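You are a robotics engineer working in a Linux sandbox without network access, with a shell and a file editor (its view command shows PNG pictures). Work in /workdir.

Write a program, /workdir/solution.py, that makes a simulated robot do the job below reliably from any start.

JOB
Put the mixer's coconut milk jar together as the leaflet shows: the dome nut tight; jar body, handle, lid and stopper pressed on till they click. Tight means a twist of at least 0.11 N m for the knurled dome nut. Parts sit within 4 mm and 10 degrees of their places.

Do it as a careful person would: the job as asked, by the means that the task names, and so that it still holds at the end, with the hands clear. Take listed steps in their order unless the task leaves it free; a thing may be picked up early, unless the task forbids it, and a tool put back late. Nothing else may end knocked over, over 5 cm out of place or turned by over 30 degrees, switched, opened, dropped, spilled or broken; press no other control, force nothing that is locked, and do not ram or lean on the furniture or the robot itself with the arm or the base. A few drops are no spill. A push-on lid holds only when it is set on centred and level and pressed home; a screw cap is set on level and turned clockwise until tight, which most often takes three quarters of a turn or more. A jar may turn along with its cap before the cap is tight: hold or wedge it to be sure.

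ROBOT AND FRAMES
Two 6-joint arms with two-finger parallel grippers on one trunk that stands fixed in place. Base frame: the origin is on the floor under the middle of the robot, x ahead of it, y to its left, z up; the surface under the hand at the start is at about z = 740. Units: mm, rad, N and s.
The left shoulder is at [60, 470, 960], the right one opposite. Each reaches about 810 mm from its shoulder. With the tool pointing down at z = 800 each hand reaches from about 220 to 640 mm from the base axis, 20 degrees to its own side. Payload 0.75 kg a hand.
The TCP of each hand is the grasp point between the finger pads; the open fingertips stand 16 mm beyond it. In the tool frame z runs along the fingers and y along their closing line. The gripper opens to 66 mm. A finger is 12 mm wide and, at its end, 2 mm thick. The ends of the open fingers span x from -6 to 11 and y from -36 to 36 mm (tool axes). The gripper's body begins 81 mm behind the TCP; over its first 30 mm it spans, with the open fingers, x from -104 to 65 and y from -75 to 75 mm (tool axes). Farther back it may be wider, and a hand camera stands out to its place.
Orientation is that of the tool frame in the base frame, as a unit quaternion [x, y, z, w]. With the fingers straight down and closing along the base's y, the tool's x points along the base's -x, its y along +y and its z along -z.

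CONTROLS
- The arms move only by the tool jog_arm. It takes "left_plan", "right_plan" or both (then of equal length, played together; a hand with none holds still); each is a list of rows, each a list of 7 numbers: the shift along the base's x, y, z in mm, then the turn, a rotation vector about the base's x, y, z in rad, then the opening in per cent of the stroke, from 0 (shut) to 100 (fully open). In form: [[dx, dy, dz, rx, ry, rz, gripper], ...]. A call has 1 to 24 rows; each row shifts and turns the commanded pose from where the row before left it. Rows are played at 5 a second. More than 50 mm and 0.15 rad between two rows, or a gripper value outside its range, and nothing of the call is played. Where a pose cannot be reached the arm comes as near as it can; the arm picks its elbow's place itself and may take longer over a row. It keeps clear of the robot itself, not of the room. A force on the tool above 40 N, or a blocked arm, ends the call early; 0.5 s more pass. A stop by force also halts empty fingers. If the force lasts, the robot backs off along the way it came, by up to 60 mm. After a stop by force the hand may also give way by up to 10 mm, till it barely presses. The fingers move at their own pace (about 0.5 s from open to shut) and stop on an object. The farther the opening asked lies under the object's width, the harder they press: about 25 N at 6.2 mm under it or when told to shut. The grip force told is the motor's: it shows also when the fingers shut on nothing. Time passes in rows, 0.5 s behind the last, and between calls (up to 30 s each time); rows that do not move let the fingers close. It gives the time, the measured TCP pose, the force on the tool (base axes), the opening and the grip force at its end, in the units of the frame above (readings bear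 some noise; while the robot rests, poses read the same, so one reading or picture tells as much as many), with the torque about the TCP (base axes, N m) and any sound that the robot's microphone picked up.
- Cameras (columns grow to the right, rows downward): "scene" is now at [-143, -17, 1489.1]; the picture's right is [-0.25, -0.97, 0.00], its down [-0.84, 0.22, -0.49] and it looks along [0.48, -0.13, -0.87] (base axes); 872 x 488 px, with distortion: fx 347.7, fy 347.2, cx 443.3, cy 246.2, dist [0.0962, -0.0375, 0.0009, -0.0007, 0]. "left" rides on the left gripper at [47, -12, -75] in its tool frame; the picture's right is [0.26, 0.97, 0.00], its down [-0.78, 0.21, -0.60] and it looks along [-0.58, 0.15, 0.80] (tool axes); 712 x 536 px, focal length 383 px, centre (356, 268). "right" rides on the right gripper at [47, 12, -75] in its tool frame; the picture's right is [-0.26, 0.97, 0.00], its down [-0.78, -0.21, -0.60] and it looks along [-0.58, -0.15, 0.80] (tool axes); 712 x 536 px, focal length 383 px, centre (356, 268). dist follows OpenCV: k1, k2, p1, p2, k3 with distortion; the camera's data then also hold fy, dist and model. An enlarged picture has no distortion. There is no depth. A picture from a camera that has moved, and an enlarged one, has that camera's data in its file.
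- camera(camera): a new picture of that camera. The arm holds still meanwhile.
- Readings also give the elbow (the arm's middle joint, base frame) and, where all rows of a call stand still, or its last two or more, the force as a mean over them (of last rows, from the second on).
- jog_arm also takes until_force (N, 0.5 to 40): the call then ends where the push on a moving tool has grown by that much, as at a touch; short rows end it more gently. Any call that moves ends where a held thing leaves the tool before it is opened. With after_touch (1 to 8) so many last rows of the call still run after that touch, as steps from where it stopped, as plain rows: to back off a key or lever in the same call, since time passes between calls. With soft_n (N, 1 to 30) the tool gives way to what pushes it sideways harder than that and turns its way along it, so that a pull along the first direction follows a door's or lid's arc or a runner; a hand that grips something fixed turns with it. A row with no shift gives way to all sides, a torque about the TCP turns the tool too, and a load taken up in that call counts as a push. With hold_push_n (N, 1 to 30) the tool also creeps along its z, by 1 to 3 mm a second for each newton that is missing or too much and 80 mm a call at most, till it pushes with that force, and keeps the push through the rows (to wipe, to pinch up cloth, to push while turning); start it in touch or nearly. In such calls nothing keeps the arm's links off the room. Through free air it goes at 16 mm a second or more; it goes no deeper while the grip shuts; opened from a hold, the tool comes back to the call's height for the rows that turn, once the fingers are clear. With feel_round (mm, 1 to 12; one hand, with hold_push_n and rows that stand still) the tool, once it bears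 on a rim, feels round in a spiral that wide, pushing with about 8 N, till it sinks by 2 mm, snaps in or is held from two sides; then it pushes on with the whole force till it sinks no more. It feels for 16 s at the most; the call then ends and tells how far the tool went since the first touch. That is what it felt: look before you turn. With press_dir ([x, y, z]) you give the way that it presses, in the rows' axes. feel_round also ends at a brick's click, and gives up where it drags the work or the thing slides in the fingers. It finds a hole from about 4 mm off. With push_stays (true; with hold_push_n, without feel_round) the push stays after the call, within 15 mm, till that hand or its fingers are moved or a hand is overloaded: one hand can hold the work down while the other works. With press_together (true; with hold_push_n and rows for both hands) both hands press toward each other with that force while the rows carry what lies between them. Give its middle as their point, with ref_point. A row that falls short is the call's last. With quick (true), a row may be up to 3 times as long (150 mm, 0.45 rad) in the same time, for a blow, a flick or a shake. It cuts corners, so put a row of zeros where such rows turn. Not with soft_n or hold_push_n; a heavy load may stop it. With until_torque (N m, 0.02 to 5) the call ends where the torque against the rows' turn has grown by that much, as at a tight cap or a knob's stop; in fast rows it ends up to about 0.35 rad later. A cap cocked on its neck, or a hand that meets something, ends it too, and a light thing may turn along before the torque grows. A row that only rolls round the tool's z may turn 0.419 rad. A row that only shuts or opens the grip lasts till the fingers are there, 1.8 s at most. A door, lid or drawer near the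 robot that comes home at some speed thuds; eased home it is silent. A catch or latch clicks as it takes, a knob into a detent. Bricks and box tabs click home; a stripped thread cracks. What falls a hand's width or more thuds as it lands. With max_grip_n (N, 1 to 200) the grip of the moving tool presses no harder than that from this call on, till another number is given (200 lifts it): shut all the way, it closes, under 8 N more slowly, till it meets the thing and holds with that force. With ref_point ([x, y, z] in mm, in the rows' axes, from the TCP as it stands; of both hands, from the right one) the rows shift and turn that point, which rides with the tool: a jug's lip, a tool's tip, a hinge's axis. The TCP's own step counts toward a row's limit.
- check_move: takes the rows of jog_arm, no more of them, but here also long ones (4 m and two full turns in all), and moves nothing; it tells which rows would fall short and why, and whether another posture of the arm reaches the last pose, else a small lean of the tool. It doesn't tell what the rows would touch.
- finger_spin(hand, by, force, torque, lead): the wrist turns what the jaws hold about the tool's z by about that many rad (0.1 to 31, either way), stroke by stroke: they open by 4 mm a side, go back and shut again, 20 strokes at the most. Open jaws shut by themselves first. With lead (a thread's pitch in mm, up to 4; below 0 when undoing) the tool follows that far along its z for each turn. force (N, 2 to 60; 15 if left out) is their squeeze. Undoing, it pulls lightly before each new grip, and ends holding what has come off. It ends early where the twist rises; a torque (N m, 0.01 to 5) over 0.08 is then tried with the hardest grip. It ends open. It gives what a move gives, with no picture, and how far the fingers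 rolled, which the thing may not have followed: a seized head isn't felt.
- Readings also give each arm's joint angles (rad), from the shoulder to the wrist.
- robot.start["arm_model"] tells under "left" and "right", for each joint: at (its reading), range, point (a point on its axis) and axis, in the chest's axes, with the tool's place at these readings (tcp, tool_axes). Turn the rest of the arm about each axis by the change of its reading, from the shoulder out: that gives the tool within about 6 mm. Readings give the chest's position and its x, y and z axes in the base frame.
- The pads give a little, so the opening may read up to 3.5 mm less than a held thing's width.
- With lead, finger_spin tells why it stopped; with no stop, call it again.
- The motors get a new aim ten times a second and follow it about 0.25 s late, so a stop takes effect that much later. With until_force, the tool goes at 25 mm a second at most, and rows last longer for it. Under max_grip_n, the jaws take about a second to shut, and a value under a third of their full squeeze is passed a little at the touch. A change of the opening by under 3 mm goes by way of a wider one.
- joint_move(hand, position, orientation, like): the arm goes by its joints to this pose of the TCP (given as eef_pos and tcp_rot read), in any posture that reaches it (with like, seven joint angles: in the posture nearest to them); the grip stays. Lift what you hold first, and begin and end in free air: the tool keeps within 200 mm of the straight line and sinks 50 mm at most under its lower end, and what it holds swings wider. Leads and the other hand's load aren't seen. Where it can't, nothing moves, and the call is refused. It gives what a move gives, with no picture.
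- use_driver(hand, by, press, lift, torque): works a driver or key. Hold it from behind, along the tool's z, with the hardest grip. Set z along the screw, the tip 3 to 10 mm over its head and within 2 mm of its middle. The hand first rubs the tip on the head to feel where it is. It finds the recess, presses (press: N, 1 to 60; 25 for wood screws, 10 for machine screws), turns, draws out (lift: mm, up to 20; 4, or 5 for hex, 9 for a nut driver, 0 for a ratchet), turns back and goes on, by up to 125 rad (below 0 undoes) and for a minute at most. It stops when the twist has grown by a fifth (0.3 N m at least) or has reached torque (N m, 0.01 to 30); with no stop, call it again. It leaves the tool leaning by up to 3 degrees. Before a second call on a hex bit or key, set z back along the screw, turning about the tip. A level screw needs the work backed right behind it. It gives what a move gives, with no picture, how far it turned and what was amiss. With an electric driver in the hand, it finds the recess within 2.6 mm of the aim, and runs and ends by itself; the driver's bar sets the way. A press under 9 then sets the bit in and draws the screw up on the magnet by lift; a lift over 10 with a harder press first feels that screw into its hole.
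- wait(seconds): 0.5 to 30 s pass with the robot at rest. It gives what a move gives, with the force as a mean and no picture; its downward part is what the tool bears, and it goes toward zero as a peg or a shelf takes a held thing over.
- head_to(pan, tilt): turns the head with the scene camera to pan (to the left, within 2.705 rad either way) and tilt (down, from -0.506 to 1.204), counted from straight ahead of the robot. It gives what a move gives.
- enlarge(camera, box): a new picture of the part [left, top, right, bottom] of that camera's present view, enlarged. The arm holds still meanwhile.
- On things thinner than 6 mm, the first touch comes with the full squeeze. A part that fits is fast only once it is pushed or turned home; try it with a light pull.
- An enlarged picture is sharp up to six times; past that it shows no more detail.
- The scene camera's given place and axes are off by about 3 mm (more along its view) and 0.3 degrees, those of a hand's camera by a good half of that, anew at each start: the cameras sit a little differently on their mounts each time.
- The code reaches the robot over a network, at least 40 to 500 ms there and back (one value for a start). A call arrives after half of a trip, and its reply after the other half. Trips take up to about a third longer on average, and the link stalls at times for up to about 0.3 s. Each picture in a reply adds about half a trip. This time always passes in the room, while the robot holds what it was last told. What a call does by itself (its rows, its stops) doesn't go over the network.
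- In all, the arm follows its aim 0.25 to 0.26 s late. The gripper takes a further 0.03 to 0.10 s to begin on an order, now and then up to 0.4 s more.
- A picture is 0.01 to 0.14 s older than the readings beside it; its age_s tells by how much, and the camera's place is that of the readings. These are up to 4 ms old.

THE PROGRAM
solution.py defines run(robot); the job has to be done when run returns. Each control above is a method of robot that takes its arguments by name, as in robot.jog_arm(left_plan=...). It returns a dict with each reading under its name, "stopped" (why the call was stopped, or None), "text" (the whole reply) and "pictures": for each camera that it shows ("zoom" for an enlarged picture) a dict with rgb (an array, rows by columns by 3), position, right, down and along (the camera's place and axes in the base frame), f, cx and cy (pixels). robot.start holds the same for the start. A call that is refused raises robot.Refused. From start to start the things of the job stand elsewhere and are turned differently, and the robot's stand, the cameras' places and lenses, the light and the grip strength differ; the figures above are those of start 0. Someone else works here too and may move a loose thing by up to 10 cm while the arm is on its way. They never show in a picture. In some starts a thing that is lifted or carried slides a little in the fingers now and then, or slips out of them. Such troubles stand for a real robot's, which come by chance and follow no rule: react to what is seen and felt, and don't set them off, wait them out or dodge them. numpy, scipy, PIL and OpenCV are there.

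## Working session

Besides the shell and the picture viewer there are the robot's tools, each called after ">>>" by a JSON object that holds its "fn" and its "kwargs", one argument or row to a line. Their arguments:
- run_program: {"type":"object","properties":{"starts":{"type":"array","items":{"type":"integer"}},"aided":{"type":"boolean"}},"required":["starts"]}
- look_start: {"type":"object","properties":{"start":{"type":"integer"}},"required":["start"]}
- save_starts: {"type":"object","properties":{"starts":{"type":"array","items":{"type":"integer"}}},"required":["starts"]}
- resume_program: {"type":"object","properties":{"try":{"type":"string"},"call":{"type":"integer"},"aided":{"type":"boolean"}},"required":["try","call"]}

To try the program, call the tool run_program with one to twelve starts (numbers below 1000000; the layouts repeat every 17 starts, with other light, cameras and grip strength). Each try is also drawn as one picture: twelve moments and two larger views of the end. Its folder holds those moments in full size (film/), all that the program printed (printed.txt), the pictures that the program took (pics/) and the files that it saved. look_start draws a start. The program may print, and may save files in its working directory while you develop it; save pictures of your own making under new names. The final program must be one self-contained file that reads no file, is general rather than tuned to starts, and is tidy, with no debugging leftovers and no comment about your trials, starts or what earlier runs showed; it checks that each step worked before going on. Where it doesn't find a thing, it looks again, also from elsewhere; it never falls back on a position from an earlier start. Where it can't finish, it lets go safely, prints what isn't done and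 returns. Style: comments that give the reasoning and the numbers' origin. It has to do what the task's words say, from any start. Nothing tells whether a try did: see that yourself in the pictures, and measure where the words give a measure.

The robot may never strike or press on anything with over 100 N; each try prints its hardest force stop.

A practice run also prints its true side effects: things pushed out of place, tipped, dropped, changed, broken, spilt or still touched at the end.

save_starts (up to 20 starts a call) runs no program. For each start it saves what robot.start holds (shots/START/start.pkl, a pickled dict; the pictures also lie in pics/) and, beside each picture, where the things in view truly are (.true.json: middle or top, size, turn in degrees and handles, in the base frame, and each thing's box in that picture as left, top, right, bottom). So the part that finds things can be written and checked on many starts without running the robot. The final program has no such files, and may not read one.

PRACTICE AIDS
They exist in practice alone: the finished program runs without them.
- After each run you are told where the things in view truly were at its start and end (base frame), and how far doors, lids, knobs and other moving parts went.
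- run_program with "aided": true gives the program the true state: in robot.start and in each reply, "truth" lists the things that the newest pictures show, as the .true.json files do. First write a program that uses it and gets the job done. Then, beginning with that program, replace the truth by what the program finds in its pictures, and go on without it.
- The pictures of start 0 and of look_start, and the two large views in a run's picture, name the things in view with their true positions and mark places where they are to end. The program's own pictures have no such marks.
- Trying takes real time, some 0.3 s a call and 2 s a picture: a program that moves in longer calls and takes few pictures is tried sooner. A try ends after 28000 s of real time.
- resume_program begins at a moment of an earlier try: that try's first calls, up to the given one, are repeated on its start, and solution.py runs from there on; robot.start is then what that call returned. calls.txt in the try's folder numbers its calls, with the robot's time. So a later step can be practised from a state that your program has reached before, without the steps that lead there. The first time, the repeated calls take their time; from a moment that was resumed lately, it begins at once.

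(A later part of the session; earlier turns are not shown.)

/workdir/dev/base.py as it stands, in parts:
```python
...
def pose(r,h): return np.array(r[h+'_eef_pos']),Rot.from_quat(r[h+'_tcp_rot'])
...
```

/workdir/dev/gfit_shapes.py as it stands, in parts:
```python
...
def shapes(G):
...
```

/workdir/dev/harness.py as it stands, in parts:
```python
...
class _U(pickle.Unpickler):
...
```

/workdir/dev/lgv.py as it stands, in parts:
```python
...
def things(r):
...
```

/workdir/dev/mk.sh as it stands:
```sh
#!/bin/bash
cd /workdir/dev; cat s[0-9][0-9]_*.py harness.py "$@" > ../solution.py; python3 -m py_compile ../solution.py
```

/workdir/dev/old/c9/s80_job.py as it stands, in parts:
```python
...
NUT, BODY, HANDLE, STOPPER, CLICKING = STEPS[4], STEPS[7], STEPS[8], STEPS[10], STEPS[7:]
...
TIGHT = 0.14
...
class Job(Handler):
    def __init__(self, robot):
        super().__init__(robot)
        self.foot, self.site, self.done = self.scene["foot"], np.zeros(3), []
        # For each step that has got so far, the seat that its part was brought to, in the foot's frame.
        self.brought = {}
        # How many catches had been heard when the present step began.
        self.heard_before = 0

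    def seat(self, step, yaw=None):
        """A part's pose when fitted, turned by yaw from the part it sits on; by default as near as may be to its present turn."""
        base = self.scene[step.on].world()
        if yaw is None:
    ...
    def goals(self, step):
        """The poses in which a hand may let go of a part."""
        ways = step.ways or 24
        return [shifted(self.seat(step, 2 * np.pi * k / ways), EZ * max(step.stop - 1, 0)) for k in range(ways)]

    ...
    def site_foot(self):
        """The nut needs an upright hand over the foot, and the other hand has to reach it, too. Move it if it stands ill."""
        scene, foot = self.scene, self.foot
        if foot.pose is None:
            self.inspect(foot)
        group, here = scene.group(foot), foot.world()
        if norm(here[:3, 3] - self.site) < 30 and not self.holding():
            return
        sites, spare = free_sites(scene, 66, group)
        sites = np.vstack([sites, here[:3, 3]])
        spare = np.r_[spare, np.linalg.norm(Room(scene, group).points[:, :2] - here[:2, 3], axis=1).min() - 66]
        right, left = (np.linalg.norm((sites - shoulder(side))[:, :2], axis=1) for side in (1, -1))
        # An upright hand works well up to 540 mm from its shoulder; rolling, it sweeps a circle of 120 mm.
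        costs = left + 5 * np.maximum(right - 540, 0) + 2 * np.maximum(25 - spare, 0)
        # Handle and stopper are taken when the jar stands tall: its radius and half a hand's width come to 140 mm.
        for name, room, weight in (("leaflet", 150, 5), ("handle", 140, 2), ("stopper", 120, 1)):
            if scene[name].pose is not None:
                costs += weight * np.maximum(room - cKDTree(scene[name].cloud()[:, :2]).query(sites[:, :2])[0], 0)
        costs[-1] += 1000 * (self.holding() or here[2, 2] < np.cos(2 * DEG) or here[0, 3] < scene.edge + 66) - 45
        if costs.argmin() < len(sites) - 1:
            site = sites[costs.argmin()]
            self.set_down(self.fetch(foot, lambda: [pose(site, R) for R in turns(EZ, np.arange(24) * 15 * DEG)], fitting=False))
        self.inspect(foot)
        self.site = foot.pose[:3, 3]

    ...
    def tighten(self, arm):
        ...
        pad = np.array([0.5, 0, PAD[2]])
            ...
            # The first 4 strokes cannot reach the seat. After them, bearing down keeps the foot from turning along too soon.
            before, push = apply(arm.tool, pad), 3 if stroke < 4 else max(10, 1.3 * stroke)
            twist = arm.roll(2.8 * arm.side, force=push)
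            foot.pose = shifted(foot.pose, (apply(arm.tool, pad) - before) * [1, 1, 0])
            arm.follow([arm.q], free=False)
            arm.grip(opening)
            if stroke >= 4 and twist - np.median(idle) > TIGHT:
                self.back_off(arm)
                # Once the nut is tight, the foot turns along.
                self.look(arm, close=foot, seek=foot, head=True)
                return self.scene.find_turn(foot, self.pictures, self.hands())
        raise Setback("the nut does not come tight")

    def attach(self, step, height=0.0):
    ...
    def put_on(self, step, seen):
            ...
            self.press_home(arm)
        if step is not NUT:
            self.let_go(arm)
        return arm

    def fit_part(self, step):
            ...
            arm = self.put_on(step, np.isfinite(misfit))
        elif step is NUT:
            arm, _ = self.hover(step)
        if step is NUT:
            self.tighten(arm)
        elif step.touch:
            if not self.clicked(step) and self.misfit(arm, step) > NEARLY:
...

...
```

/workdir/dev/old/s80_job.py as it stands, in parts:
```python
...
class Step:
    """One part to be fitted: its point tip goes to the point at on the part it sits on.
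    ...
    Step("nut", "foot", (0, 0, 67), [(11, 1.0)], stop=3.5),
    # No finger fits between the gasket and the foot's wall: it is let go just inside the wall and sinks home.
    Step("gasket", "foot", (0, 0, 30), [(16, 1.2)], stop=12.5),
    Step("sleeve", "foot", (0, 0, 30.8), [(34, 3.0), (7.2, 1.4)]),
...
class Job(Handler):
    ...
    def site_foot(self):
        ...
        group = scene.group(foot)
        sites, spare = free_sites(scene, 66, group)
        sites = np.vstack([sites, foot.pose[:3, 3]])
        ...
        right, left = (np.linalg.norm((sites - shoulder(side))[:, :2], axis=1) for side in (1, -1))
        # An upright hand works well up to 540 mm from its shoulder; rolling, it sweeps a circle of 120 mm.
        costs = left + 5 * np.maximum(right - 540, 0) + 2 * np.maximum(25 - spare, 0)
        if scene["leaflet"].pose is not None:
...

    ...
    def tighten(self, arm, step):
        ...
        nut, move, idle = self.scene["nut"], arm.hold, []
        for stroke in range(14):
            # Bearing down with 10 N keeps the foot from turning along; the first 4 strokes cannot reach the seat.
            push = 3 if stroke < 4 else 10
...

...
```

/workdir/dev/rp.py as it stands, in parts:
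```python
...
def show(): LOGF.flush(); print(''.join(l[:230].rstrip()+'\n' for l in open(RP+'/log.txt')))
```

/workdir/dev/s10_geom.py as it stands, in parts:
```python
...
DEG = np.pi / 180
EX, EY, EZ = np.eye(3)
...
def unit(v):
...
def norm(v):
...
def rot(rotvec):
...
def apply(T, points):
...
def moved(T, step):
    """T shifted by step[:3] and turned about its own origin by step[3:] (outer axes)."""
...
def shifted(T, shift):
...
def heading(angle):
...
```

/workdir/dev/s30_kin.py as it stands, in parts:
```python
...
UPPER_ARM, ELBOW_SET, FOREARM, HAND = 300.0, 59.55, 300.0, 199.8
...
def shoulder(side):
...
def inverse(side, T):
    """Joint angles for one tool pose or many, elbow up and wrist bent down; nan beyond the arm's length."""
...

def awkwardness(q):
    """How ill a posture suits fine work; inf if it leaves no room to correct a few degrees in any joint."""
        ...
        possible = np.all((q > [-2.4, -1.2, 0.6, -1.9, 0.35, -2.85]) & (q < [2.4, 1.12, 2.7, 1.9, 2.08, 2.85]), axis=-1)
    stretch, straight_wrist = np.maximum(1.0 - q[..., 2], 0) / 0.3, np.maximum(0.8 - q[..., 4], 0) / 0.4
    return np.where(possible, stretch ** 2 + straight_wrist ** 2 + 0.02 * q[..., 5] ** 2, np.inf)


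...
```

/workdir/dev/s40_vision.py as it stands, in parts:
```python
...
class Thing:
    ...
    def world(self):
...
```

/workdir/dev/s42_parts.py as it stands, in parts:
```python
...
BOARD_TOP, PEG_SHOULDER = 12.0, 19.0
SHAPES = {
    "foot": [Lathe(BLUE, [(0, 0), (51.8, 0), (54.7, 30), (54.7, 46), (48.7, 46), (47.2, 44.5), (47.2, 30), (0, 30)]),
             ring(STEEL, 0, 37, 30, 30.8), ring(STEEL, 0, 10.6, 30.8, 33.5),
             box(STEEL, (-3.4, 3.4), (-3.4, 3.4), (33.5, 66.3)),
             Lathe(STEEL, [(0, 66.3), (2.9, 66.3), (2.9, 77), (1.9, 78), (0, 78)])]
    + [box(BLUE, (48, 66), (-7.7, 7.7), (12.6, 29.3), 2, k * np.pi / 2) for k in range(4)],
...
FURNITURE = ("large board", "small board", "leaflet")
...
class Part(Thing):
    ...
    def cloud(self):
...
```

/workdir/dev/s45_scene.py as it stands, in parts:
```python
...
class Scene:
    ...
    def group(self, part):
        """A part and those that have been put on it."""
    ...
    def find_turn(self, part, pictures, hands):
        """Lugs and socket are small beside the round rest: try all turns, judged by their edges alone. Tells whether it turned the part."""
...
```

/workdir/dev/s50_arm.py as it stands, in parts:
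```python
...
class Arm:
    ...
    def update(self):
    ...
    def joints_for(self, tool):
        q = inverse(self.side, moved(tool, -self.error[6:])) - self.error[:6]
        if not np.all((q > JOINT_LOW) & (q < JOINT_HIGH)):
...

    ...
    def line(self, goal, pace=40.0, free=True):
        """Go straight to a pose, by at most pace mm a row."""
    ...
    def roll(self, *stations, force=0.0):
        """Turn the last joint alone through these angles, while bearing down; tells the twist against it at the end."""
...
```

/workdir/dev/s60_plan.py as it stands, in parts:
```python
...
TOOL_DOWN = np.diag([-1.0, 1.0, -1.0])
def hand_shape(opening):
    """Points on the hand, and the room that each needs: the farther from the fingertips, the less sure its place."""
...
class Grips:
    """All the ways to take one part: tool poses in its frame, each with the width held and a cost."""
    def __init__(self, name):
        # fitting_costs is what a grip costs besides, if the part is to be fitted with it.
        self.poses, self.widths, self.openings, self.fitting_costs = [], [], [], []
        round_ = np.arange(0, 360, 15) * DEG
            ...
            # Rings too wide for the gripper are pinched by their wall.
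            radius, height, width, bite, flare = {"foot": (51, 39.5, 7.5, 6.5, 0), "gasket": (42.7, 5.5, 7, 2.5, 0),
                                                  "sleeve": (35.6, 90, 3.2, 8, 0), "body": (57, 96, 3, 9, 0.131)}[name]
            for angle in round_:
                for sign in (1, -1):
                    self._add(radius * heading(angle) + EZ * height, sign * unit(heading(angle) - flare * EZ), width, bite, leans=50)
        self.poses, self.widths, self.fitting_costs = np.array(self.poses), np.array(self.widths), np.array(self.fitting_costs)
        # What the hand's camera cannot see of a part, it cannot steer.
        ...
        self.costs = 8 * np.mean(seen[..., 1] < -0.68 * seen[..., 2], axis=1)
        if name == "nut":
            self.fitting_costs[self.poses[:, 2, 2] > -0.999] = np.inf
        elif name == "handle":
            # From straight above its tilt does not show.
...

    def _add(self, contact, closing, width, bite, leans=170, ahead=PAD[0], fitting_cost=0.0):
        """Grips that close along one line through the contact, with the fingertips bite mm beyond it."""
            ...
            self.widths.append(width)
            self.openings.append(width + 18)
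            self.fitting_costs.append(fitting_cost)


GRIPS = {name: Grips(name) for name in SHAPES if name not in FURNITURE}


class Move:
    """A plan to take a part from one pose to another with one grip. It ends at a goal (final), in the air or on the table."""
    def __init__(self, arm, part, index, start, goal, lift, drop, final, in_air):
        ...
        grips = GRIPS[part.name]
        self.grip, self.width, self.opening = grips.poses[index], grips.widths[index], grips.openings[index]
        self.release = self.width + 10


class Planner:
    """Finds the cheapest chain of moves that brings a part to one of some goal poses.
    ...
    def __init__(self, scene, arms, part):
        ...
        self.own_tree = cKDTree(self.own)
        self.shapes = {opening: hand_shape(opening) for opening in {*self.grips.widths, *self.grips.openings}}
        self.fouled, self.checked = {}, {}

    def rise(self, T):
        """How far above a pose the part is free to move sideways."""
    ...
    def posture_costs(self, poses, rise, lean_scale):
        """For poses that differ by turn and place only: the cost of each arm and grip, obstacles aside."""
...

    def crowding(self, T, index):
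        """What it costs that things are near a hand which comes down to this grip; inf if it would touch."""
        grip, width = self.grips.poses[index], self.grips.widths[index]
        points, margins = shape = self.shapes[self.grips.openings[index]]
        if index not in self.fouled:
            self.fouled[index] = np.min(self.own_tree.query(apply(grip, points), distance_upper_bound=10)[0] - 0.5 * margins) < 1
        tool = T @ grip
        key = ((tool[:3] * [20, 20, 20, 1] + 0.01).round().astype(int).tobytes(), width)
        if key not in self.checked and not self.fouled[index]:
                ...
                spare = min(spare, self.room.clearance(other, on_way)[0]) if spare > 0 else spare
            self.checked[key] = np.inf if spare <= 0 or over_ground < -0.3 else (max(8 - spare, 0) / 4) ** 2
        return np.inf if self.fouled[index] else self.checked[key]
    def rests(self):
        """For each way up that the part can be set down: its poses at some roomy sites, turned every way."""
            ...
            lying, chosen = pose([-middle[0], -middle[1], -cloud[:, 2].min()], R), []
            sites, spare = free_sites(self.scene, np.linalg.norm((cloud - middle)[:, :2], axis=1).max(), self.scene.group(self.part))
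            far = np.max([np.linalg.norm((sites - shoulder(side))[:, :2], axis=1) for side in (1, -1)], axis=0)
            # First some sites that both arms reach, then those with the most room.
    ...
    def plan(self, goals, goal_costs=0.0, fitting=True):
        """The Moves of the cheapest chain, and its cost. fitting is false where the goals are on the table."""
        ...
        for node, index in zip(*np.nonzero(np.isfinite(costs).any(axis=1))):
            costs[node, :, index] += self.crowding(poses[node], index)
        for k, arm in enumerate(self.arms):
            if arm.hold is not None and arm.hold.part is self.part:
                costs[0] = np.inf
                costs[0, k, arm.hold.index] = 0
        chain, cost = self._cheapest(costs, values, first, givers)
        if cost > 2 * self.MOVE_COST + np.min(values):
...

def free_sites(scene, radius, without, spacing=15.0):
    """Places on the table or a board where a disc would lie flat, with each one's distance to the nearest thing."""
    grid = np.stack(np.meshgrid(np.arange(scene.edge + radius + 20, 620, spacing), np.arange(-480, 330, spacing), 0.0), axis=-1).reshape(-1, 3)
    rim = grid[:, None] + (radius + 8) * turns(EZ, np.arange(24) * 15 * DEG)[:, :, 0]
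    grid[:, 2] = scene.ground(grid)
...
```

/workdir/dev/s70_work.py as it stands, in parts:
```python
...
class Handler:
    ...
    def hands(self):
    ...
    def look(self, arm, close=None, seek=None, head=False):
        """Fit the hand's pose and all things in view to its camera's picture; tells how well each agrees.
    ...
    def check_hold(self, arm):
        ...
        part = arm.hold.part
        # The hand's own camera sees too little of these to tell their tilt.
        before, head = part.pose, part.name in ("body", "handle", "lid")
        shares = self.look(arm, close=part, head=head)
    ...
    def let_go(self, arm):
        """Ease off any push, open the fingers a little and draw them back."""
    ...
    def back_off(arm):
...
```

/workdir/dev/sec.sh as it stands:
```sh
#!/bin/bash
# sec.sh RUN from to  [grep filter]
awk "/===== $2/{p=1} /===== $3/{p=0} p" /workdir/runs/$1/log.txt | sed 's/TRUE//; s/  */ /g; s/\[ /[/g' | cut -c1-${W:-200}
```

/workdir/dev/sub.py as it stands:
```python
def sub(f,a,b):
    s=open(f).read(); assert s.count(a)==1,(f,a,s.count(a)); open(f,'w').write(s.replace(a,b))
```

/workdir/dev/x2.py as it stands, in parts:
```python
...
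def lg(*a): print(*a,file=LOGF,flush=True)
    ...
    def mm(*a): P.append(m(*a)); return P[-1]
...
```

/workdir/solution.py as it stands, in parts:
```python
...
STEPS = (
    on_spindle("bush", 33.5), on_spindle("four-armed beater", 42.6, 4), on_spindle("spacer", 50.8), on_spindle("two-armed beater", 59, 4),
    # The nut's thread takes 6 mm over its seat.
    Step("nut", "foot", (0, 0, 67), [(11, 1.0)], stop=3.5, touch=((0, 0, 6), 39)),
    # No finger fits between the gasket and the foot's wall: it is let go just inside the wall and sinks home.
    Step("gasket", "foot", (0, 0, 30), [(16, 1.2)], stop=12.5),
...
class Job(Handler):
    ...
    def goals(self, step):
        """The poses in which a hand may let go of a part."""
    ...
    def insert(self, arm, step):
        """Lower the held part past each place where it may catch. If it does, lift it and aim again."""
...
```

```bash
cd /workdir; rm -f /tmp/m.png; python3 mont.py /tmp/m.png 1 0.9 runs/046_start34/look123.jpg runs/046_start34/look131.jpg runs/046_start39/look105.jpg; W=220 dev/sec.sh 046_start39 sleeve body | grep -v SURVEY| tail -14;  echo; for s in 35 36 37; do W=220 dev/sec.sh 046_start$s sleeve body | grep -v SURVEY| grep "PLAN\|off\|SETB" | sed 's/r foot.*| sl/sl/'; done
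```

```text
===== sleeve #451 t668
 PLAN sleeve 9.4s cost 9.3 (l 118 6>30 [325. -58.])
 INSERT q [0.93 0.72 1.01 0.53 1.39 1.71]
[cp in_slee call 452]
 L109 #454 l 0.9mm 0.2d | foot 0.32/75 0.6mm 1.8d | sleeve 0.60/359 6.8mm 4.2d off [-8.4 -4. 44.7] rot [-2.1 3.8 -0.1] r foot [329, -56, 779] y12.0 t0 | sleeve [324, -61, 863] y80.0 t5
 L110 #457 l 0.6mm 0.0d | foot 0.51/84 1.6mm 1.3d | sleeve 0.73/351 1.9mm 1.2d off [-0.8 -0.3 37. ] rot [-0.6 1.2 -0. ] r foot [329, -56, 779] y12.0 t0 | sleeve [329, -57, 857] y80.0 t0
 L111 #460 l 2.2mm 0.2d | foot 0.85/95 1.1mm 0.1d | sleeve 0.70/334 0.2mm 0.2d off [1.6 0.5 24.2] rot [0. -0.1 -0. ] r foot [329, -56, 779] y12.0 t0 | sleeve [330, -56, 845] y80.0 t1
 L112 #463 l 0.6mm 0.1d | foot 0.90/101 0.2mm 0.1d | sleeve 0.69/331 0.1mm 0.1d off [1.8 -0.8 12.6] rot [-0.1 -0.1 -0. ] r foot [329, -56, 779] y12.0 t0 | sleeve [330, -57, 834] y80.0 t1
 L113 #469 l 0.1mm 0.0d | foot 0.97/51 0.2mm 0.4d | sleeve 0.68/292 1.1mm 0.7d off [-1.5 0.7 11.9] rot [0.3 0.9 -0. ] r foot [329, -56, 779] y12.0 t0 | sleeve [328, -56, 833] y79.0 t1
 L114 #475 l 0.1mm 0.0d | foot 0.75/77 0.5mm 0.1d | sleeve 0.66/307 0.3mm 0.2d off [-0.2 0.1 12.2] rot [0.2 0.5 -0. ] r foot [329, -56, 779] y12.0 t0 | sleeve [329, -56, 834] y79.0 t1
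 L115 #478 l 0.2mm 0.0d | foot 0.96/71 0.7mm 0.1d | sleeve 0.64/285 1.4mm 1.0d off [-0.2 -1. -1. ] rot [-0.8 0.3 0. ] r foot [329, -56, 779] y12.0 t0 | sleeve [329, -56, 819] y79.0 t1
 L116 #485 l 1.5mm 0.2d | foot 0.89/342 0.6mm 0.1d | sleeve 0.75/539 1.6mm 1.9d off [0.2 -0.6 -1.5] rot [-0.4 0.6 -0. ] r foot [329, -56, 779] y13.0 t0 | sleeve [330, -57, 819] y79.0 t0
 MISFIT 1.6
 DONE r foot [329, -56, 779] y13.0 t0 | sleeve [330, -57, 819] y79.0 t0

 PLAN sleeve 6.5s cost 9.1 (r 51 20>20 [450. -94.])
 L177 #705 r 0.4mm 0.2d | foot 0.74/163 0.3mm 0.1d | sleeve 0.63/368 0.4mm 0.4d off [-1.5 -1.1 45.8] rot [0.2 -0.2 0. ] sleeve [447, -93, 867] y-163.0 t0
 L178 #708 r 0.1mm 0.1d | foot 0.93/132 0.3mm 0.3d | sleeve 0.63/384 0.2mm 0.2d off [-1.4 -1.2 39.3] rot [-0.5 0.1 -0. ] sleeve [448, -93, 861] y-163.0 t0
 L179 #712 r 0.1mm 0.0d | foot 0.81/153 0.1mm 0.2d | sleeve 0.64/378 0.1mm 0.3d off [-0.7 -0.9 38.7] rot [-0.4 0. -0. ] sleeve [448, -92, 860] y-163.0 t0
 L180 #715 r 0.1mm 0.0d | foot 0.94/141 0.2mm 0.0d | sleeve 0.57/384 0.2mm 0.3d off [-1.2 -0.4 25.6] rot [0.1 0.1 -0. ] sleeve [448, -92, 847] y-163.0 t0
 L181 #718 r 0.3mm 0.0d | foot 0.83/137 0.2mm 0.1d | sleeve 0.49/373 0.9mm 0.5d off [-0.7 -0.6 12.3] rot [0.2 -0.2 0. ] sleeve [447, -92, 834] y-163.0 t0
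 L182 #724 r 0.1mm 0.0d | foot 0.64/196 0.2mm 0.1d | sleeve 0.60/340 0.4mm 0.5d off [0.1 1.1 12. ] rot [0.3 -0.3 0. ] sleeve [448, -91, 834] y-163.0 t0
 L183 #730 r 0.1mm 0.0d | foot 0.74/173 0.2mm 0.0d | sleeve 0.55/365 0.1mm 0.3d off [0.3 -0.6 12. ] rot [0.1 -0.4 0. ] sleeve [449, -92, 833] y-163.0 t0
 L184 #733 r 0.1mm 0.0d | foot 0.92/111 0.1mm 0.1d | sleeve 0.54/348 1.4mm 0.9d off [0.6 -0.5 -0.7] rot [0.1 -0.8 0. ] sleeve [448, -92, 821] y-163.0 t0
 L185 #740 r 0.5mm 0.1d | foot 0.90/386 0.5mm 0.3d | sleeve 0.70/609 2.2mm 2.0d off [-0.6 -1.9 -1. ] rot [0. -0.3 0. ] sleeve [448, -94, 819] y-163.0 t0
 PLAN sleeve 9.8s cost 7.2 (l 269 12>0 [329. -31.])
 L158 #658 l 1.9mm 0.6d | foot 0.65/150 1.9mm 0.4d | sleeve 0.60/407 2.2mm 1.3d off [-1.7 -0. 42.8] rot [0.9 1.2 0. ] sleeve [326, -32, 862] y134.0 t2
 L159 #664 l 0.3mm 0.1d | foot 0.65/146 0.2mm 0.0d | sleeve 0.62/407 0.4mm 0.5d off [0.4 2.4 42.6] rot [0.2 0.1 0. ] sleeve [327, -29, 863] y134.0 t1
 L160 #668 l 0.2mm 0.0d | foot 0.63/167 0.2mm 0.2d | sleeve 0.63/395 0.7mm 0.7d off [0.1 -0.4 40.2] rot [-0.3 0.1 -0. ] sleeve [326, -31, 861] y134.0 t1
 L161 #671 l 0.1mm 0.1d | foot 0.65/128 0.1mm 0.1d | sleeve 0.71/394 0.2mm 1.7d off [-2.2 4.2 23.6] rot [0.7 0.4 0. ] sleeve [324, -28, 845] y134.0 t1
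 L162 #674 l 0.2mm 0.0d | foot 0.77/124 0.2mm 0.3d | sleeve 0.65/376 0.2mm 1.0d off [-1.7 3.3 12.2] rot [0.3 0.1 0. ] sleeve [325, -28, 832] y134.0 t1
 L163 #677 l 0.2mm 0.1d | foot 0.67/175 1.1mm 0.4d | sleeve 0.63/366 0.2mm 0.8d off [0.4 -0.8 12.3] rot [0.1 -0.1 -0. ] sleeve [326, -32, 834] y134.0 t1
 L164 #682 l 0.1mm 0.0d | foot 0.69/134 0.9mm 0.1d | sleeve 0.65/387 0.2mm 0.9d off [-0.5 0.7 12.1] rot [0.4 -0.1 -0. ] sleeve [325, -31, 834] y134.0 t1
 L165 #685 l 0.0mm 0.0d | foot 0.89/89 0.1mm 0.1d | sleeve 0.67/294 1.3mm 0.9d off [-3.2 1. -1.4] rot [-0. 0.8 0. ] sleeve [324, -30, 820] y134.0 t1
 L166 #692 l 0.8mm 0.2d | foot 0.91/285 0.0mm 0.2d | sleeve 0.74/604 2.3mm 0.9d off [-1.9 0.8 -1.1] rot [-0.3 -0.7 0. ] sleeve [323, -30, 819] y134.0 t0
 PLAN sleeve 13.2s cost 14.5 (l 270 10>10 [347. -60.][0. 0. 1.]) (r 269 0>0 [446. -157.])
 PLAN sleeve 7.0s cost 7.0 (r 401 0>0 [443. -157.])
 L157 #679 r 1.0mm 0.2d | foot 0.58/271 0.5mm 1.2d | sleeve 0.47/396 1.9mm 1.2d off [-2.8 -1.9 46.1] rot [-0.7 0.8 -0. ] sleeve [443, -156, 867] y-94.0 t1
 L158 #682 r 0.4mm 0.2d | foot 0.62/278 0.4mm 5.0d | sleeve 0.49/399 0.1mm 0.6d off [-0. -0.2 41.1] rot [-0.1 -0. 0. ] sleeve [445, -155, 862] y-94.0 t1
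 L159 #685 r 0.2mm 0.1d | foot 0.61/282 0.2mm 1.1d | sleeve 0.54/393 1.8mm 1.3d off [1.4 1.3 26. ] rot [0.5 -1. -0. ] sleeve [445, -154, 847] y-94.0 t1
 L160 #688 r 0.2mm 0.0d | foot 0.68/269 0.1mm 0.0d | sleeve 0.54/374 0.2mm 0.7d off [-0.1 2.4 12.8] rot [0.3 -0.2 0. ] sleeve [444, -152, 834] y-94.0 t0
 L161 #692 r 0.1mm 0.0d | foot 0.64/295 0.2mm 0.0d | sleeve 0.54/376 0.6mm 1.0d off [0.6 -0.6 12.1] rot [-0.4 -0.4 -0. ] sleeve [444, -155, 833] y-94.0 t1
 L162 #698 r 0.1mm 0.0d | foot 0.60/293 0.1mm 0.0d | sleeve 0.57/373 0.2mm 0.3d off [2.3 1.8 12.9] rot [-0. -0.7 -0. ] sleeve [446, -152, 834] y-94.0 t0
 L163 #701 r 0.1mm 0.0d | foot 0.67/250 0.1mm 0.2d | sleeve 0.54/340 0.7mm 0.4d off [0.9 1.4 -0.4] rot [0.3 -0.2 0. ] sleeve [445, -153, 821] y-93.0 t0
 L164 #708 r 0.5mm 0.2d | foot 0.90/343 0.3mm 0.3d | sleeve 0.70/633 1.4mm 2.4d off [-0.4 0.6 -1.2] rot [0.5 0.3 0. ] sleeve [445, -155, 819] y-93.0 t0
```

View /tmp/m.png

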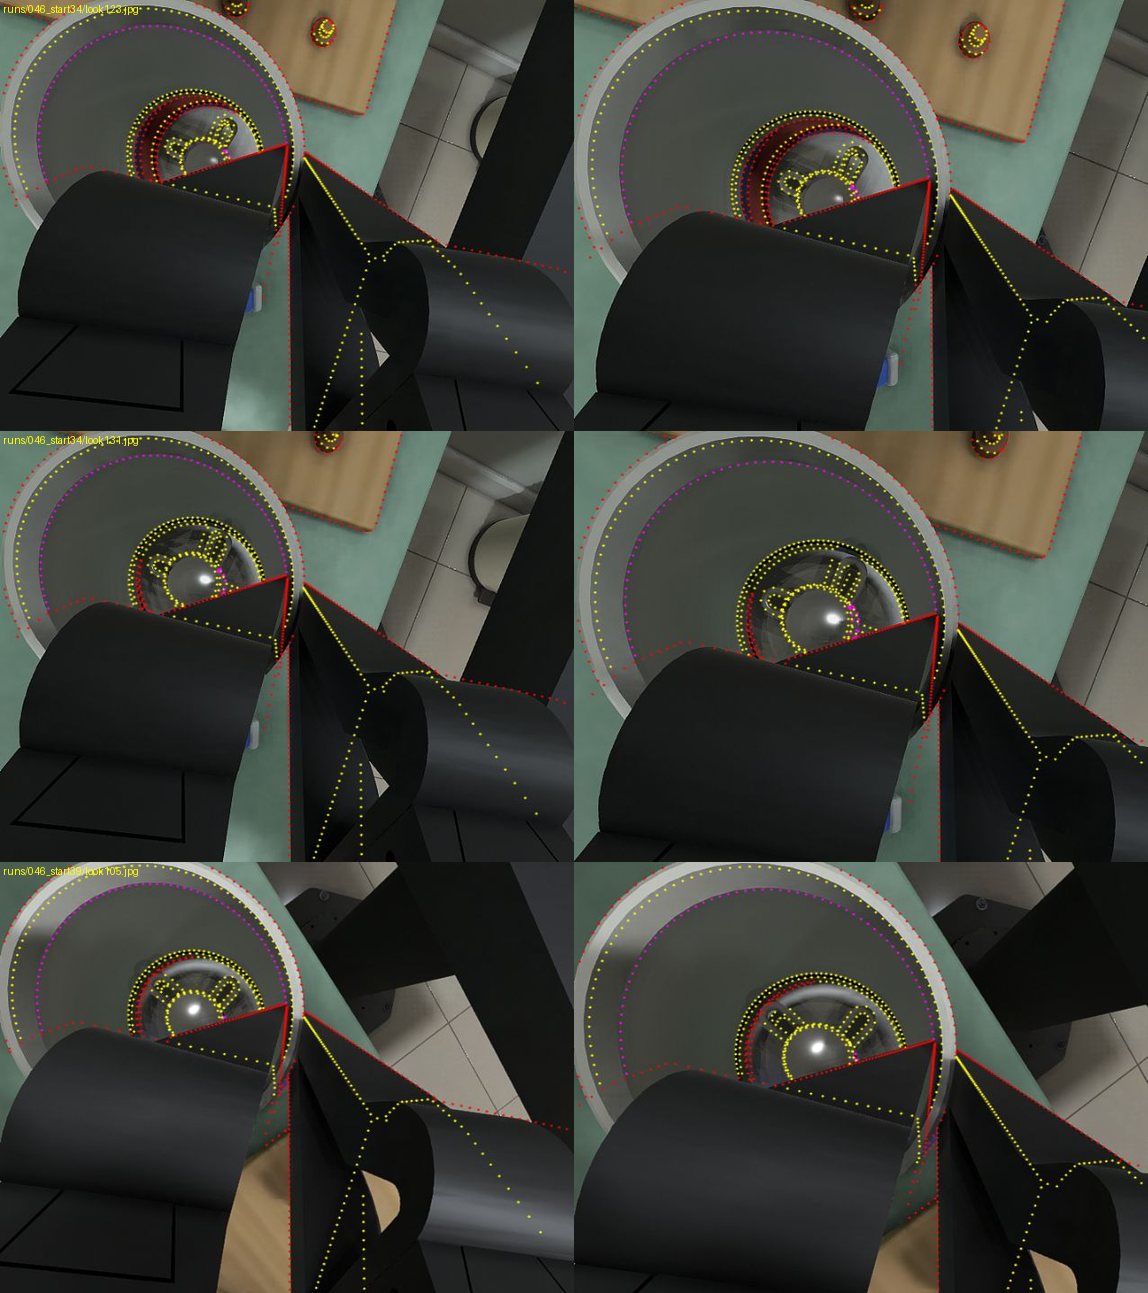

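```bash
cd /workdir; python3 dev/lgv.py 046_start37 326 336 right foot "dome nut" | cut -c1-200; W=120 dev/sec.sh 046_start37 nut gasket | grep roll; cat > /tmp/t1.py <<'E'
exec(open('/workdir/dev/rp.py').read())
def load(run,name):
    global RB
    class R: start=None
    RB=type('X',(),dict(count=lambda s:0,last={},clock=0))()
    n,state=_U(open('/workdir/runs/%s/cp_%s.pkl'%(run,name),'rb')).load(); HH[0]=state[1]; return state[1]
H=load('046_start38','in_gask')
arm=[a for a in H.arms if a.hold][0]; g=H.scene['gasket']
arm.q=inverse(1,pose([340,-520,1060],TOOL_DOWN)); arm.update()
P=Planner(H.scene,H.arms,g); print(g.world().round(2),arm.hold.index)
i=arm.hold.index
print([round(P.crowding(T,i),1) for T in H.goals(STEPS[5])],P.fouled)
F=P.rests(); print([len(f) for f in F])
c=P.posture_costs(F[0],30,26*DEG); print(np.isfinite(c[:,0,i]).sum(), np.isfinite(c).sum())
print([round(P.crowding(T,i),1) for T in F[0][:30]])
print(P.rise(g.world()))
E
OMP_NUM_THREADS=1 python3 /tmp/t1.py
```

```text
326 jog_arm {} [419.0, -135.4, 827.7] [4.9, 4.0, -1.2] 39.6   foot [419.0, -130.0, 779.0] y-2.0 t0 | e nut [419.0, -130.0, 817.0] y132.0 t0
327 jog_arm {} [418.5, -135.3, 828.0] [1.3, 0.3, -1.4] 39.6   foot [419.0, -130.0, 779.0] y-2.0 t0 | e nut [419.0, -130.0, 817.0] y132.0 t0
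328 camera {}      foot [419.0, -130.0, 779.0] y-2.0 t0 | e nut [419.0, -130.0, 817.0] y132.0 t0
329 jog_arm {} [420.3, -135.0, 828.0] [1.8, 1.6, -0.6] 39.6   foot [419.0, -130.0, 779.0] y-2.0 t0 | e nut [419.0, -130.0, 817.0] y132.0 t0
330 jog_arm {} [420.6, -135.1, 828.1] [4.5, 4.0, -0.2] 23.5   foot [419.0, -130.0, 779.0] y-2.0 t0 | e nut [419.0, -130.0, 817.0] y132.0 t0
331 jog_arm {} [417.4, -137.4, 824.8] [-2.0, -2.5, 11.7] 22.7   foot [418.0, -131.0, 779.0] y-30.0 t0 | e nut [418.0, -131.0, 817.0] y-33.0 t0
332 jog_arm {} [417.4, -136.6, 820.7] [6.3, 4.7, 8.5] 21.9   foot [414.0, -137.0, 779.0] y-147.0 t0 | e nut [414.0, -137.0, 817.0] y-152.0 t0
333 jog_arm {} [417.3, -136.5, 820.7] [7.1, 6.9, 0.6] 21.9   foot [414.0, -137.0, 779.0] y-147.0 t0 | e nut [414.0, -137.0, 817.0] y-152.0 t0
334 jog_arm {} [416.4, -136.5, 819.9] [6.4, 5.9, -2.2] 38.5   foot [414.0, -137.0, 779.0] y-147.0 t0 | e nut [414.0, -137.0, 817.0] y-152.0 t0
335 jog_arm {} [413.8, -135.0, 819.2] [3.9, 3.8, -1.1] 38.5   foot [449.0, -145.0, 779.0] y-41.0 t0 | e nut [449.0, -145.0, 817.0] y-45.0 t0
336 camera {}      foot [449.0, -145.0, 779.0] y-41.0 t0 | e nut [449.0, -145.0, 817.0] y-45.0 t0
 roll {'force': 3} twist 0.111 z 829.6 w 22.7 [-2.1 -2.1 6.4]
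 roll {} twist 0.082 z 830.1 w 38.6 [2.2 1.7 -2. ]
 roll {'force': 3} twist 0.080 z 828.6 w 22.2 [4. 2.7 7. ]
 roll {} twist 0.059 z 829.4 w 39.5 [1.9 1.3 -0.3]
 roll {'force': 3} twist 0.120 z 830.3 w 22.4 [-1.4 -2.2 6. ]
 roll {} twist 0.050 z 831.1 w 38.4 [1.1 1.1 -1. ]
 roll {'force': 3} twist 0.140 z 829.4 w 22.3 [1.5 1. 6.6]
 roll {} twist 0.100 z 829.8 w 38.8 [6.7 4.5 -0.7]
 roll {'force': 10} twist 0.169 z 828.1 w 22.1 [3.3 3.1 11.7]
 roll {} twist 0.049 z 828.2 w 38.4 [4.5 3.1 -0.8]
 roll {'force': 10} twist 0.178 z 826.4 w 22.7 [4.1 3.2 10.4]
 roll {} twist 0.093 z 826.0 w 38.5 [6.6 6.2 -1.2]
 roll {'force': 10} twist 0.138 z 828.9 w 23.4 [2.7 2.5 12.1]
 roll {} twist 0.070 z 829.1 w 39.6 [1.3 0.3 -1.4]
 roll {'force': 10} twist 0.201 z 822.0 w 21.9 [6.3 4.7 8.5]
 roll {} twist 0.052 z 820.5 w 38.5 [3.9 3.8 -1.1]
 roll {} twist 0.060 z 845.0 w 38.8 [4.2 2.7 -1.4]
 roll {'force': 3} twist 0.150 z 826.1 w 24.0 [3.4 3.2 4. ]
 roll {} twist 0.069 z 824.4 w 38.9 [7. 5.6 -1.9]
 roll {'force': 3} twist 0.280 z 827.1 w 22.9 [6.9 5. 6.2]
 roll {} twist 0.118 z 827.8 w 38.1 [2.8 2. -0.9]
 roll {'force': 3} twist 0.241 z 830.4 w 22.0 [5. 2.7 7.3]
 roll {} twist 0.069 z 832.1 w 39.2 [5.6 4.5 0.3]
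 roll {'force': 3} twist 0.229 z 826.5 w 22.6 [1.9 1.4 4.9]
 roll {} twist 0.058 z 829.3 w 38.6 [1.1 0.6 0. ]
 roll {'force': 10} twist 0.264 z 824.5 w 21.5 [2. 2.1 8.9]
[[  -0.68    0.02    0.73  333.03]
 [   0.1    -0.99    0.12 -575.92]
 [   0.72    0.16    0.67 1048.9 ]
 [   0.      0.      0.      1.  ]] 397
[inf, inf, inf, inf, inf, inf, inf, inf, inf, inf, inf, inf, inf, np.float64(3.9), inf, inf, inf, inf, inf, np.float64(4.0), inf, np.float64(3.9), inf, inf] {np.int64(397): np.False_}
[144]
49 40848
[inf, inf, inf, inf, inf, inf, inf, inf, inf, inf, inf, inf, inf, inf, inf, inf, inf, inf, inf, inf, inf, inf, inf, inf, inf, inf, inf, inf, inf, inf]
26
```

```bash
cd /workdir; cat > dev/nutv.py <<'E'
import sys; sys.path.insert(0,'/workdir/dev')
from lgv import *
import numpy as np,re
for run in sys.argv[1:]:
    L=load(run); out=[]; 
    def st(r):
        T={('n' if 'nut' in t['name'] else 'f'):t for t in things(r) if 'dome' in t['name'] or 'foot' in t['name']}
        return T if len(T)==2 else None
    acc=None
    for i,(n,k,r) in enumerate(L):
        for side in('right','left'):
            p=k.get(side+'_plan')
            if not p or not st(r) or not st(L[i-1][2]): continue
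            p=np.array(p); a,b=st(L[i-1][2]),st(r)
            if np.abs(p[:,:3]).sum(0).max()<60 and np.hypot(*(np.array(a['n']['centre'])-a['f']['centre'])[:2])<3 and abs(p[:,5].sum())>3:
                w=lambda x:(x+180)%360-180
                out.append('%s%.2f'%('C' if p[0,6]==0 else 'o',r[side+'_wrist_torque'][2])+(' z%.0f w%.1f f%+.0f rel%+.0f h%.0f |'%(r[side+'_eef_pos'][2],r[side+'_grip_width'],w(b['f']['yaw']-a['f']['yaw']),w(b['n']['yaw']-b['f']['yaw']),b['n']['centre'][2]) if p[0,6]==0 else ''))
    print(run,' '.join(out))
E
python3 dev/nutv.py 046_start3{4,5,6,7,8,9}; grep -h "roll {'f" runs/046_start3[45689]/log.txt | awk '{printf "%s ",$5} END{print ""}'
```

```text
046_start34 o0.03 C0.07 z830 w22.5 f-1 rel-159 h822 | o0.08 C0.08 z828 w22.5 f+0 rel-114 h821 | o0.07 C0.07 z828 w22.8 f+0 rel-69 h820 | o0.07 C0.07 z826 w22.2 f+0 rel-21 h819 | o0.07 C0.06 z829 w23.4 f+0 rel+23 h818 | o0.08 C0.04 z828 w23.3 f+1 rel+67 h818 | o0.07 C0.28 z826 w23.5 f-26 rel+152 h817 |
046_start35 o0.08 C0.11 z829 w22.4 f+0 rel-30 h822 | o0.02 C0.08 z830 w22.6 f+0 rel+14 h821 | o0.07 C0.12 z829 w22.5 f-1 rel+60 h820 | o0.06 C0.06 z828 w22.5 f+0 rel+108 h819 | o0.11 C0.04 z829 w23.2 f-1 rel+154 h818 | o0.08 C0.08 z830 w23.3 f+0 rel-161 h817 | o0.13 C0.39 z826 w22.8 f-44 rel-67 h817 |
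046_start36 o0.05 C0.11 z830 w22.6 f+0 rel+61 h822 | o0.09 C0.09 z830 w22.4 f+0 rel+105 h821 | o0.08 C0.07 z829 w22.6 f+0 rel+150 h820 | o0.07 C0.10 z828 w22.6 f+0 rel-164 h819 | o0.09 C0.06 z827 w22.9 f+0 rel-120 h818 | o0.04 C0.05 z830 w23.2 f+0 rel-74 h818 | o0.03 C0.37 z830 w23.5 f-31 rel+14 h817 |
046_start37 o0.08 C0.09 z829 w22.5 f+0 rel+49 h822 | o0.06 C0.13 z830 w22.4 f+0 rel+95 h821 | o0.05 C0.18 z829 w22.3 f-1 rel+142 h820 | o0.10 C0.11 z828 w22.8 f+0 rel-172 h819 | o0.05 C0.14 z826 w22.5 f+0 rel-127 h818 | o0.09 C0.11 z829 w23.4 f+0 rel-82 h818 | o0.07 C0.26 z825 w22.7 f-28 rel-3 h817 | o0.05 C0.30 z828 w23.8 f-165 rel-5 h817 | o0.07 C0.23 z827 w23.1 f-151 rel-6 h817 | o0.12 C0.25 z830 w23.6 f-156 rel-7 h817 | o0.07 C0.21 z826 w22.7 f-160 rel-8 h817 | o0.06 C0.37 z825 w22.2 f-135 rel-10 h817 |
046_start38 o0.12 C0.10 z833 w22.5 f-2 rel+57 h822 | o0.08 C0.08 z832 w22.5 f+0 rel+102 h821 | o0.12 C0.10 z830 w22.3 f+0 rel+148 h820 | o0.07 C0.17 z830 w22.7 f+0 rel-166 h819 | o0.09 C0.15 z829 w22.7 f-1 rel-120 h818 | o0.07 C0.11 z830 w23.2 f+0 rel-76 h818 | o0.06 C0.47 z828 w23.1 f-22 rel+2 h817 |
046_start39 o0.06 C0.09 z831 w22.7 f+0 rel-164 h822 | o0.07 C0.08 z830 w22.5 f-1 rel-116 h821 | o0.07 C0.09 z829 w22.2 f-1 rel-69 h820 | o0.09 C0.10 z828 w22.3 f+0 rel-22 h819 | o0.02 C0.06 z827 w22.5 f+0 rel+25 h818 | o0.05 C0.06 z831 w23.7 f+0 rel+70 h818 | o0.12 C0.35 z830 w23.1 f-24 rel+145 h817 |
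0.109 0.040 0.042 0.033 0.070 0.100 0.060 0.218 0.113 0.090 0.080 0.071 0.082 0.132 0.109 0.303 0.043 0.072 0.083 0.061 0.062 0.033 0.063 0.270 0.143 0.150 0.079 0.141 0.120 0.191 0.120 0.360 0.056 0.121 0.062 0.084 0.100 0.085 0.081 0.264 
```

```bash
cd /workdir/dev; python3 - <<'E'
from sub import sub
sub('s70_work.py','''        # The hand's own camera sees too little of these to tell their tilt.
        before, head = part.pose, part.name in ("body", "handle", "lid")''','''        # The hand's own camera sees too little of these to tell their tilt, and they hide from it what is below.
        before, head = part.pose, part.name in ("sleeve", "body", "handle", "lid")''')
# reach
sub('s30_kin.py','''def awkwardness(q):''','''def within_reach(side, T):
    """Where the wrist would be too far out, lean the tool about its TCP towards the shoulder, by up to 6 degrees."""
    wrist = T[:3, 3] - HAND * T[:3, 2] - shoulder(side)
    axis = np.cross(T[:3, 2], unit(wrist))
    angle = np.clip((norm(wrist) - 601) / (HAND * norm(axis) + 1), 0, 6 * DEG)
    return pose(T[:3, 3], rot(unit(axis) * angle) @ T[:3, :3])


def awkwardness(q):''')
sub('s30_kin.py','np.maximum(1.0 - q[..., 2], 0) / 0.3,','np.maximum(1.05 - q[..., 2], 0) / 0.2,')
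sub('s50_arm.py','q = inverse(self.side, moved(tool, -self.error[6:])) - self.error[:6]','q = inverse(self.side, within_reach(self.side, moved(tool, -self.error[6:]))) - self.error[:6]')
# rings may lean farther
sub('s60_plan.py','''            radius, height, width, bite, flare = {"foot": (51, 39.5, 7.5, 6.5, 0), "gasket": (42.7, 5.5, 7, 2.5, 0),
                                                  "sleeve": (35.6, 90, 3.2, 8, 0), "body": (57, 96, 3, 9, 0.131)}[name]
            for angle in round_:
                for sign in (1, -1):
                    self._add(radius * heading(angle) + EZ * height, sign * unit(heading(angle) - flare * EZ), width, bite, leans=50)
''','''            radius, height, width, bite, flare, leans = {
                "foot": (51, 39.5, 7.5, 6.5, 0, 50), "gasket": (42.7, 5.5, 7, 2.5, 0, 50),
                "sleeve": (35.6, 90, 3.2, 8, 0, 70), "body": (57, 96, 3, 9, 0.131, 70)}[name]
            for angle in round_:
                for sign in (1, -1):
                    self._add(radius * heading(angle) + EZ * height, sign * unit(heading(angle) - flare * EZ), width, bite, leans)
''')
sub('s60_plan.py','''        if name == "nut":
            self.fitting_costs[self.poses[:, 2, 2] > -0.999] = np.inf
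''','''        if name in ("nut", "gasket"):
            # A leaning fingertip would meet the foot's wall before the gasket is inside it.
            self.fitting_costs[-self.poses[:, 2, 2] < np.cos((15 if name == "gasket" else 5) * DEG)] = np.inf
''')
sub('s60_plan.py','''        self.poses, self.widths, self.openings, self.fitting_costs = [], [], [], []''','''        self.poses, self.widths, self.fitting_costs = [], [], []''')
sub('s60_plan.py','''            self.openings.append(width + 18)
''','')
sub('s60_plan.py','''GRIPS = {name: Grips(name) for name in SHAPES if name not in FURNITURE}
''','''GRIPS = {name: Grips(name) for name in SHAPES if name not in FURNITURE}
# How much wider than a part the fingers stand to take it, and to let it go.
TAKING, RELEASING = 18.0, 8.0
''')
sub('s60_plan.py','''        self.grip, self.width, self.opening = grips.poses[index], grips.widths[index], grips.openings[index]
        self.release = self.width + 10
''','''        self.grip, self.width = grips.poses[index], grips.widths[index]
        self.opening, self.release = self.width + TAKING, self.width + RELEASING
''')
sub('s60_plan.py','''        self.shapes = {opening: hand_shape(opening) for opening in {*self.grips.widths, *self.grips.openings}}
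        self.fouled, self.checked = {}, {}
''','''        self.shapes = {width + gap: hand_shape(width + gap) for width in set(self.grips.widths) for gap in (0, RELEASING, TAKING)}
        self.fouled, self.checked = {}, {}
        self.holder = next((arm for arm in arms if arm.hold is not None and arm.hold.part is part), None)
''')
sub('s60_plan.py','''    def crowding(self, T, index):
        """What it costs that things are near a hand which comes down to this grip; inf if it would touch."""
        grip, width = self.grips.poses[index], self.grips.widths[index]
        points, margins = shape = self.shapes[self.grips.openings[index]]
        if index not in self.fouled:
            self.fouled''','''    def crowding(self, T, index, gap=TAKING):
        """What it costs that things are near a hand which comes down to this grip; inf if it would touch."""
        grip, width = self.grips.poses[index], self.grips.widths[index]
        shape = self.shapes[width + gap]
        if index not in self.fouled:
            points, margins = self.shapes[width + TAKING]
            self.fouled''')
sub('s60_plan.py','''.astype(int).tobytes(), width)''','''.astype(int).tobytes(), width + gap)''')
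sub('s60_plan.py','''            self.checked[key] = np.inf if spare <= 0 or over_ground < -0.3 else''','''            # A part that is in hand has to go somewhere, even if a fingertip then touches the table.
            sunk = over_ground < (-3 if self.holder and self.holder.hold.index == index else -0.3)
            self.checked[key] = np.inf if spare <= 0 or sunk else''')
sub('s60_plan.py','''            costs[node, :, index] += self.crowding(poses[node], index)
        for k, arm in enumerate(self.arms):
            if arm.hold is not None and arm.hold.part is self.part:
                costs[0] = np.inf
                costs[0, k, arm.hold.index] = 0
''','''            costs[node, :, index] += self.crowding(poses[node], index, TAKING if node < first else RELEASING)
        if self.holder:
            costs[0] = np.inf
            costs[0, self.arms.index(self.holder), self.holder.hold.index] = 0
''')
sub('s60_plan.py','''            sites, spare = free_sites(self.scene, np.linalg.norm((cloud - middle)[:, :2], axis=1).max(), self.scene.group(self.part))
''','''            radii, low = np.linalg.norm((cloud - middle)[:, :2], axis=1), cloud[:, 2] < cloud[:, 2].min() + BOARD_TOP
            sites, spare = free_sites(self.scene, radii.max(), radii[low].max(), self.scene.group(self.part))
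''')
sub('s60_plan.py','''def free_sites(scene, radius, without, spacing=15.0):
    """Places on the table or a board where a disc would lie flat, with each one's distance to the nearest thing."""
    grid = np.stack(np.meshgrid(np.arange(scene.edge + radius + 20, 620, spacing), np.arange(-480, 330, spacing), 0.0), axis=-1).reshape(-1, 3)
    rim = grid[:, None] + (radius + 8) * turns''','''def free_sites(scene, radius, base, without):
    """Places on the table or a board where a thing with these radii would stand flat, with the room left round it at each."""
    grid = np.stack(np.meshgrid(np.arange(scene.edge + base + 25, 620, 12.0), np.arange(-480, 330, 12.0), 0.0), axis=-1).reshape(-1, 3)
    rim = grid[:, None] + (base + 10) * turns''')
sub('s80_job.py','free_sites(scene, 66, group)','free_sites(scene, 66, 60, group)')
sub('s80_job.py','norm(here[:3, 3] - self.site) < 30','norm(here[:3, 3] - self.site) < 20')
sub('s80_job.py','''        # An upright hand works well up to 540 mm from its shoulder; rolling, it sweeps a circle of 120 mm.
        costs = left + 5 * np.maximum(right - 540, 0) + 2''','''        # An upright hand works well up to 540 mm from its shoulder, and a leaning one up to 680 mm.
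        costs = left + 2 * np.maximum(left - 680, 0) + 5 * np.maximum(right - 540, 0) + 2''')
sub('s80_job.py','EZ * max(step.stop - 1, 0))','EZ * (step.stop + 1.5))')
sub('s80_job.py','''    # No finger fits between the gasket and the foot's wall: it is let go just inside the wall and sinks home.
    Step("gasket", "foot", (0, 0, 30), [(16, 1.2)], stop=12.5),''','''    # No finger fits between the gasket and the foot's wall, 16 mm high: it is let go just inside the wall and sinks home.
    Step("gasket", "foot", (0, 0, 30), [(17.5, 1.2)], stop=13),''')
sub('s80_job.py','''        for stroke in range(14):
            if arm.hold is None:''','''        for _ in range(12):
            if arm.hold is None:''')
sub('s80_job.py','''            before, push = apply(arm.tool, pad), 3 if stroke < 4 else max(10, 1.3 * stroke)
            twist = arm.roll(2.8 * arm.side, force=push)
''','''            self.strokes += 1
            before = apply(arm.tool, pad)
            twist = arm.roll(2.8 * arm.side, force=3 if self.strokes <= 4 else np.clip(2 * self.strokes - 4, 10, 18))
''')
sub('s80_job.py','''            if stroke >= 4 and twist - np.median(idle) > TIGHT:
                self.back_off(arm)
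                # Once the nut is tight, the foot turns along.
                self.look(arm, close=foot, seek=foot, head=True)
                self.scene.find_turn(foot, self.pictures, self.hands())
                return
''','''            if self.strokes > 4 and idle and twist - np.median(idle) > TIGHT:
                self.back_off(arm)
                # Once the nut is tight, the foot turns along.
                self.look(arm, close=foot, seek=foot, head=True)
                self.scene.find_turn(foot, self.pictures, self.hands())
                return
            # Fingers that have slid down the nut would sweep the beater round on their way back.
            sunk = apply(foot.world(), NUT.at + spot)[2] - apply(arm.tool, pad)[2]
            if sunk > 2:
                arm.line(shifted(arm.tool, EZ * (sunk + 3)), pace=5, free=False)
''')
sub('s80_job.py','''        self.heard_before = 0

''','''        self.heard_before = 0
        # How many strokes the nut has been given.
        self.strokes = 0

''')
sub('s80_job.py','''        if step is not NUT:
            self.let_go(arm)
        return arm''','''        if step is NUT:
            self.strokes = 0
        else:
            self.let_go(arm)
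        return arm''')
E
grep -n "openings" s*.py *.py | grep -v "^old" | head; ./mk.sh x2.py efull.py
cat >> rp.py <<'E'
def load(run,name):
    global RB
    RB=type('X',(),dict(count=lambda s:0,last={},clock=0))()
    n,state=_U(open('/workdir/runs/%s/cp_%s.pkl'%(run,name),'rb')).load(); HH[0]=state[1]; return state[1]
E
cat > /tmp/t1.py <<'E'
exec(open('/workdir/dev/rp.py').read())
H=load('046_start37','body')
for st in (BODY,):
    try: Planner(H.scene,H.arms,H.scene[st.name]).plan(H.goals(st))
    except Setback as e: lg(e)
for s in (34,35,36,37,38,39):
    H=load('046_start%d'%s,'gask'); st=STEPS[5]
    try: Planner(H.scene,H.arms,H.scene[st.name]).plan(H.goals(st))
    except Setback as e: lg(e)
H=load('046_start38','in_gask'); Planner(H.scene,H.arms,H.scene[st.name]).plan(H.goals(st))
T=pose([60+640,-470,900],TOOL_DOWN); print(within_reach(1,T).round(3), inverse(1,within_reach(1,shifted(T,-EX*45))))
show()
E
OMP_NUM_THREADS=1 python3 /tmp/t1.py
```

```text
pw.py:9:        i=idx[j]; tool=T@P.grips.poses[i]; sh=P.shapes[P.grips.openings[i]]
[[  -0.99    0.      0.1   700.  ]
 [   0.      1.      0.   -470.  ]
 [  -0.1     0.     -0.99  900.  ]
 [   0.      0.      0.      1.  ]] [0.   1.02 0.45 0.   1.62 0.  ]
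no hand has a way to bring the body to its place
 PLAN gasket 3.3s cost 9.6 (r 159 0>0 [ 378. -148.])
 PLAN gasket 3.5s cost 9.8 (r 401 0>0 [445. -98.])
 PLAN gasket 7.8s cost 9.9 (r 269 0>0 [326. -35.])
 PLAN gasket 3.1s cost 11.4 (r 94 6>10 [ 442. -159.])
 PLAN gasket 2.4s cost 10.5 (r 116 3>10 [ 374. -102.])
 PLAN gasket 5.5s cost 9.8 (r 401 0>0 [321. -65.])
 PLAN gasket 7.8s cost 19.2 (r 397 40>40 [ 567. -384.][0. 0. 1.]) (r 511 0>0 [ 368. -106.])
```

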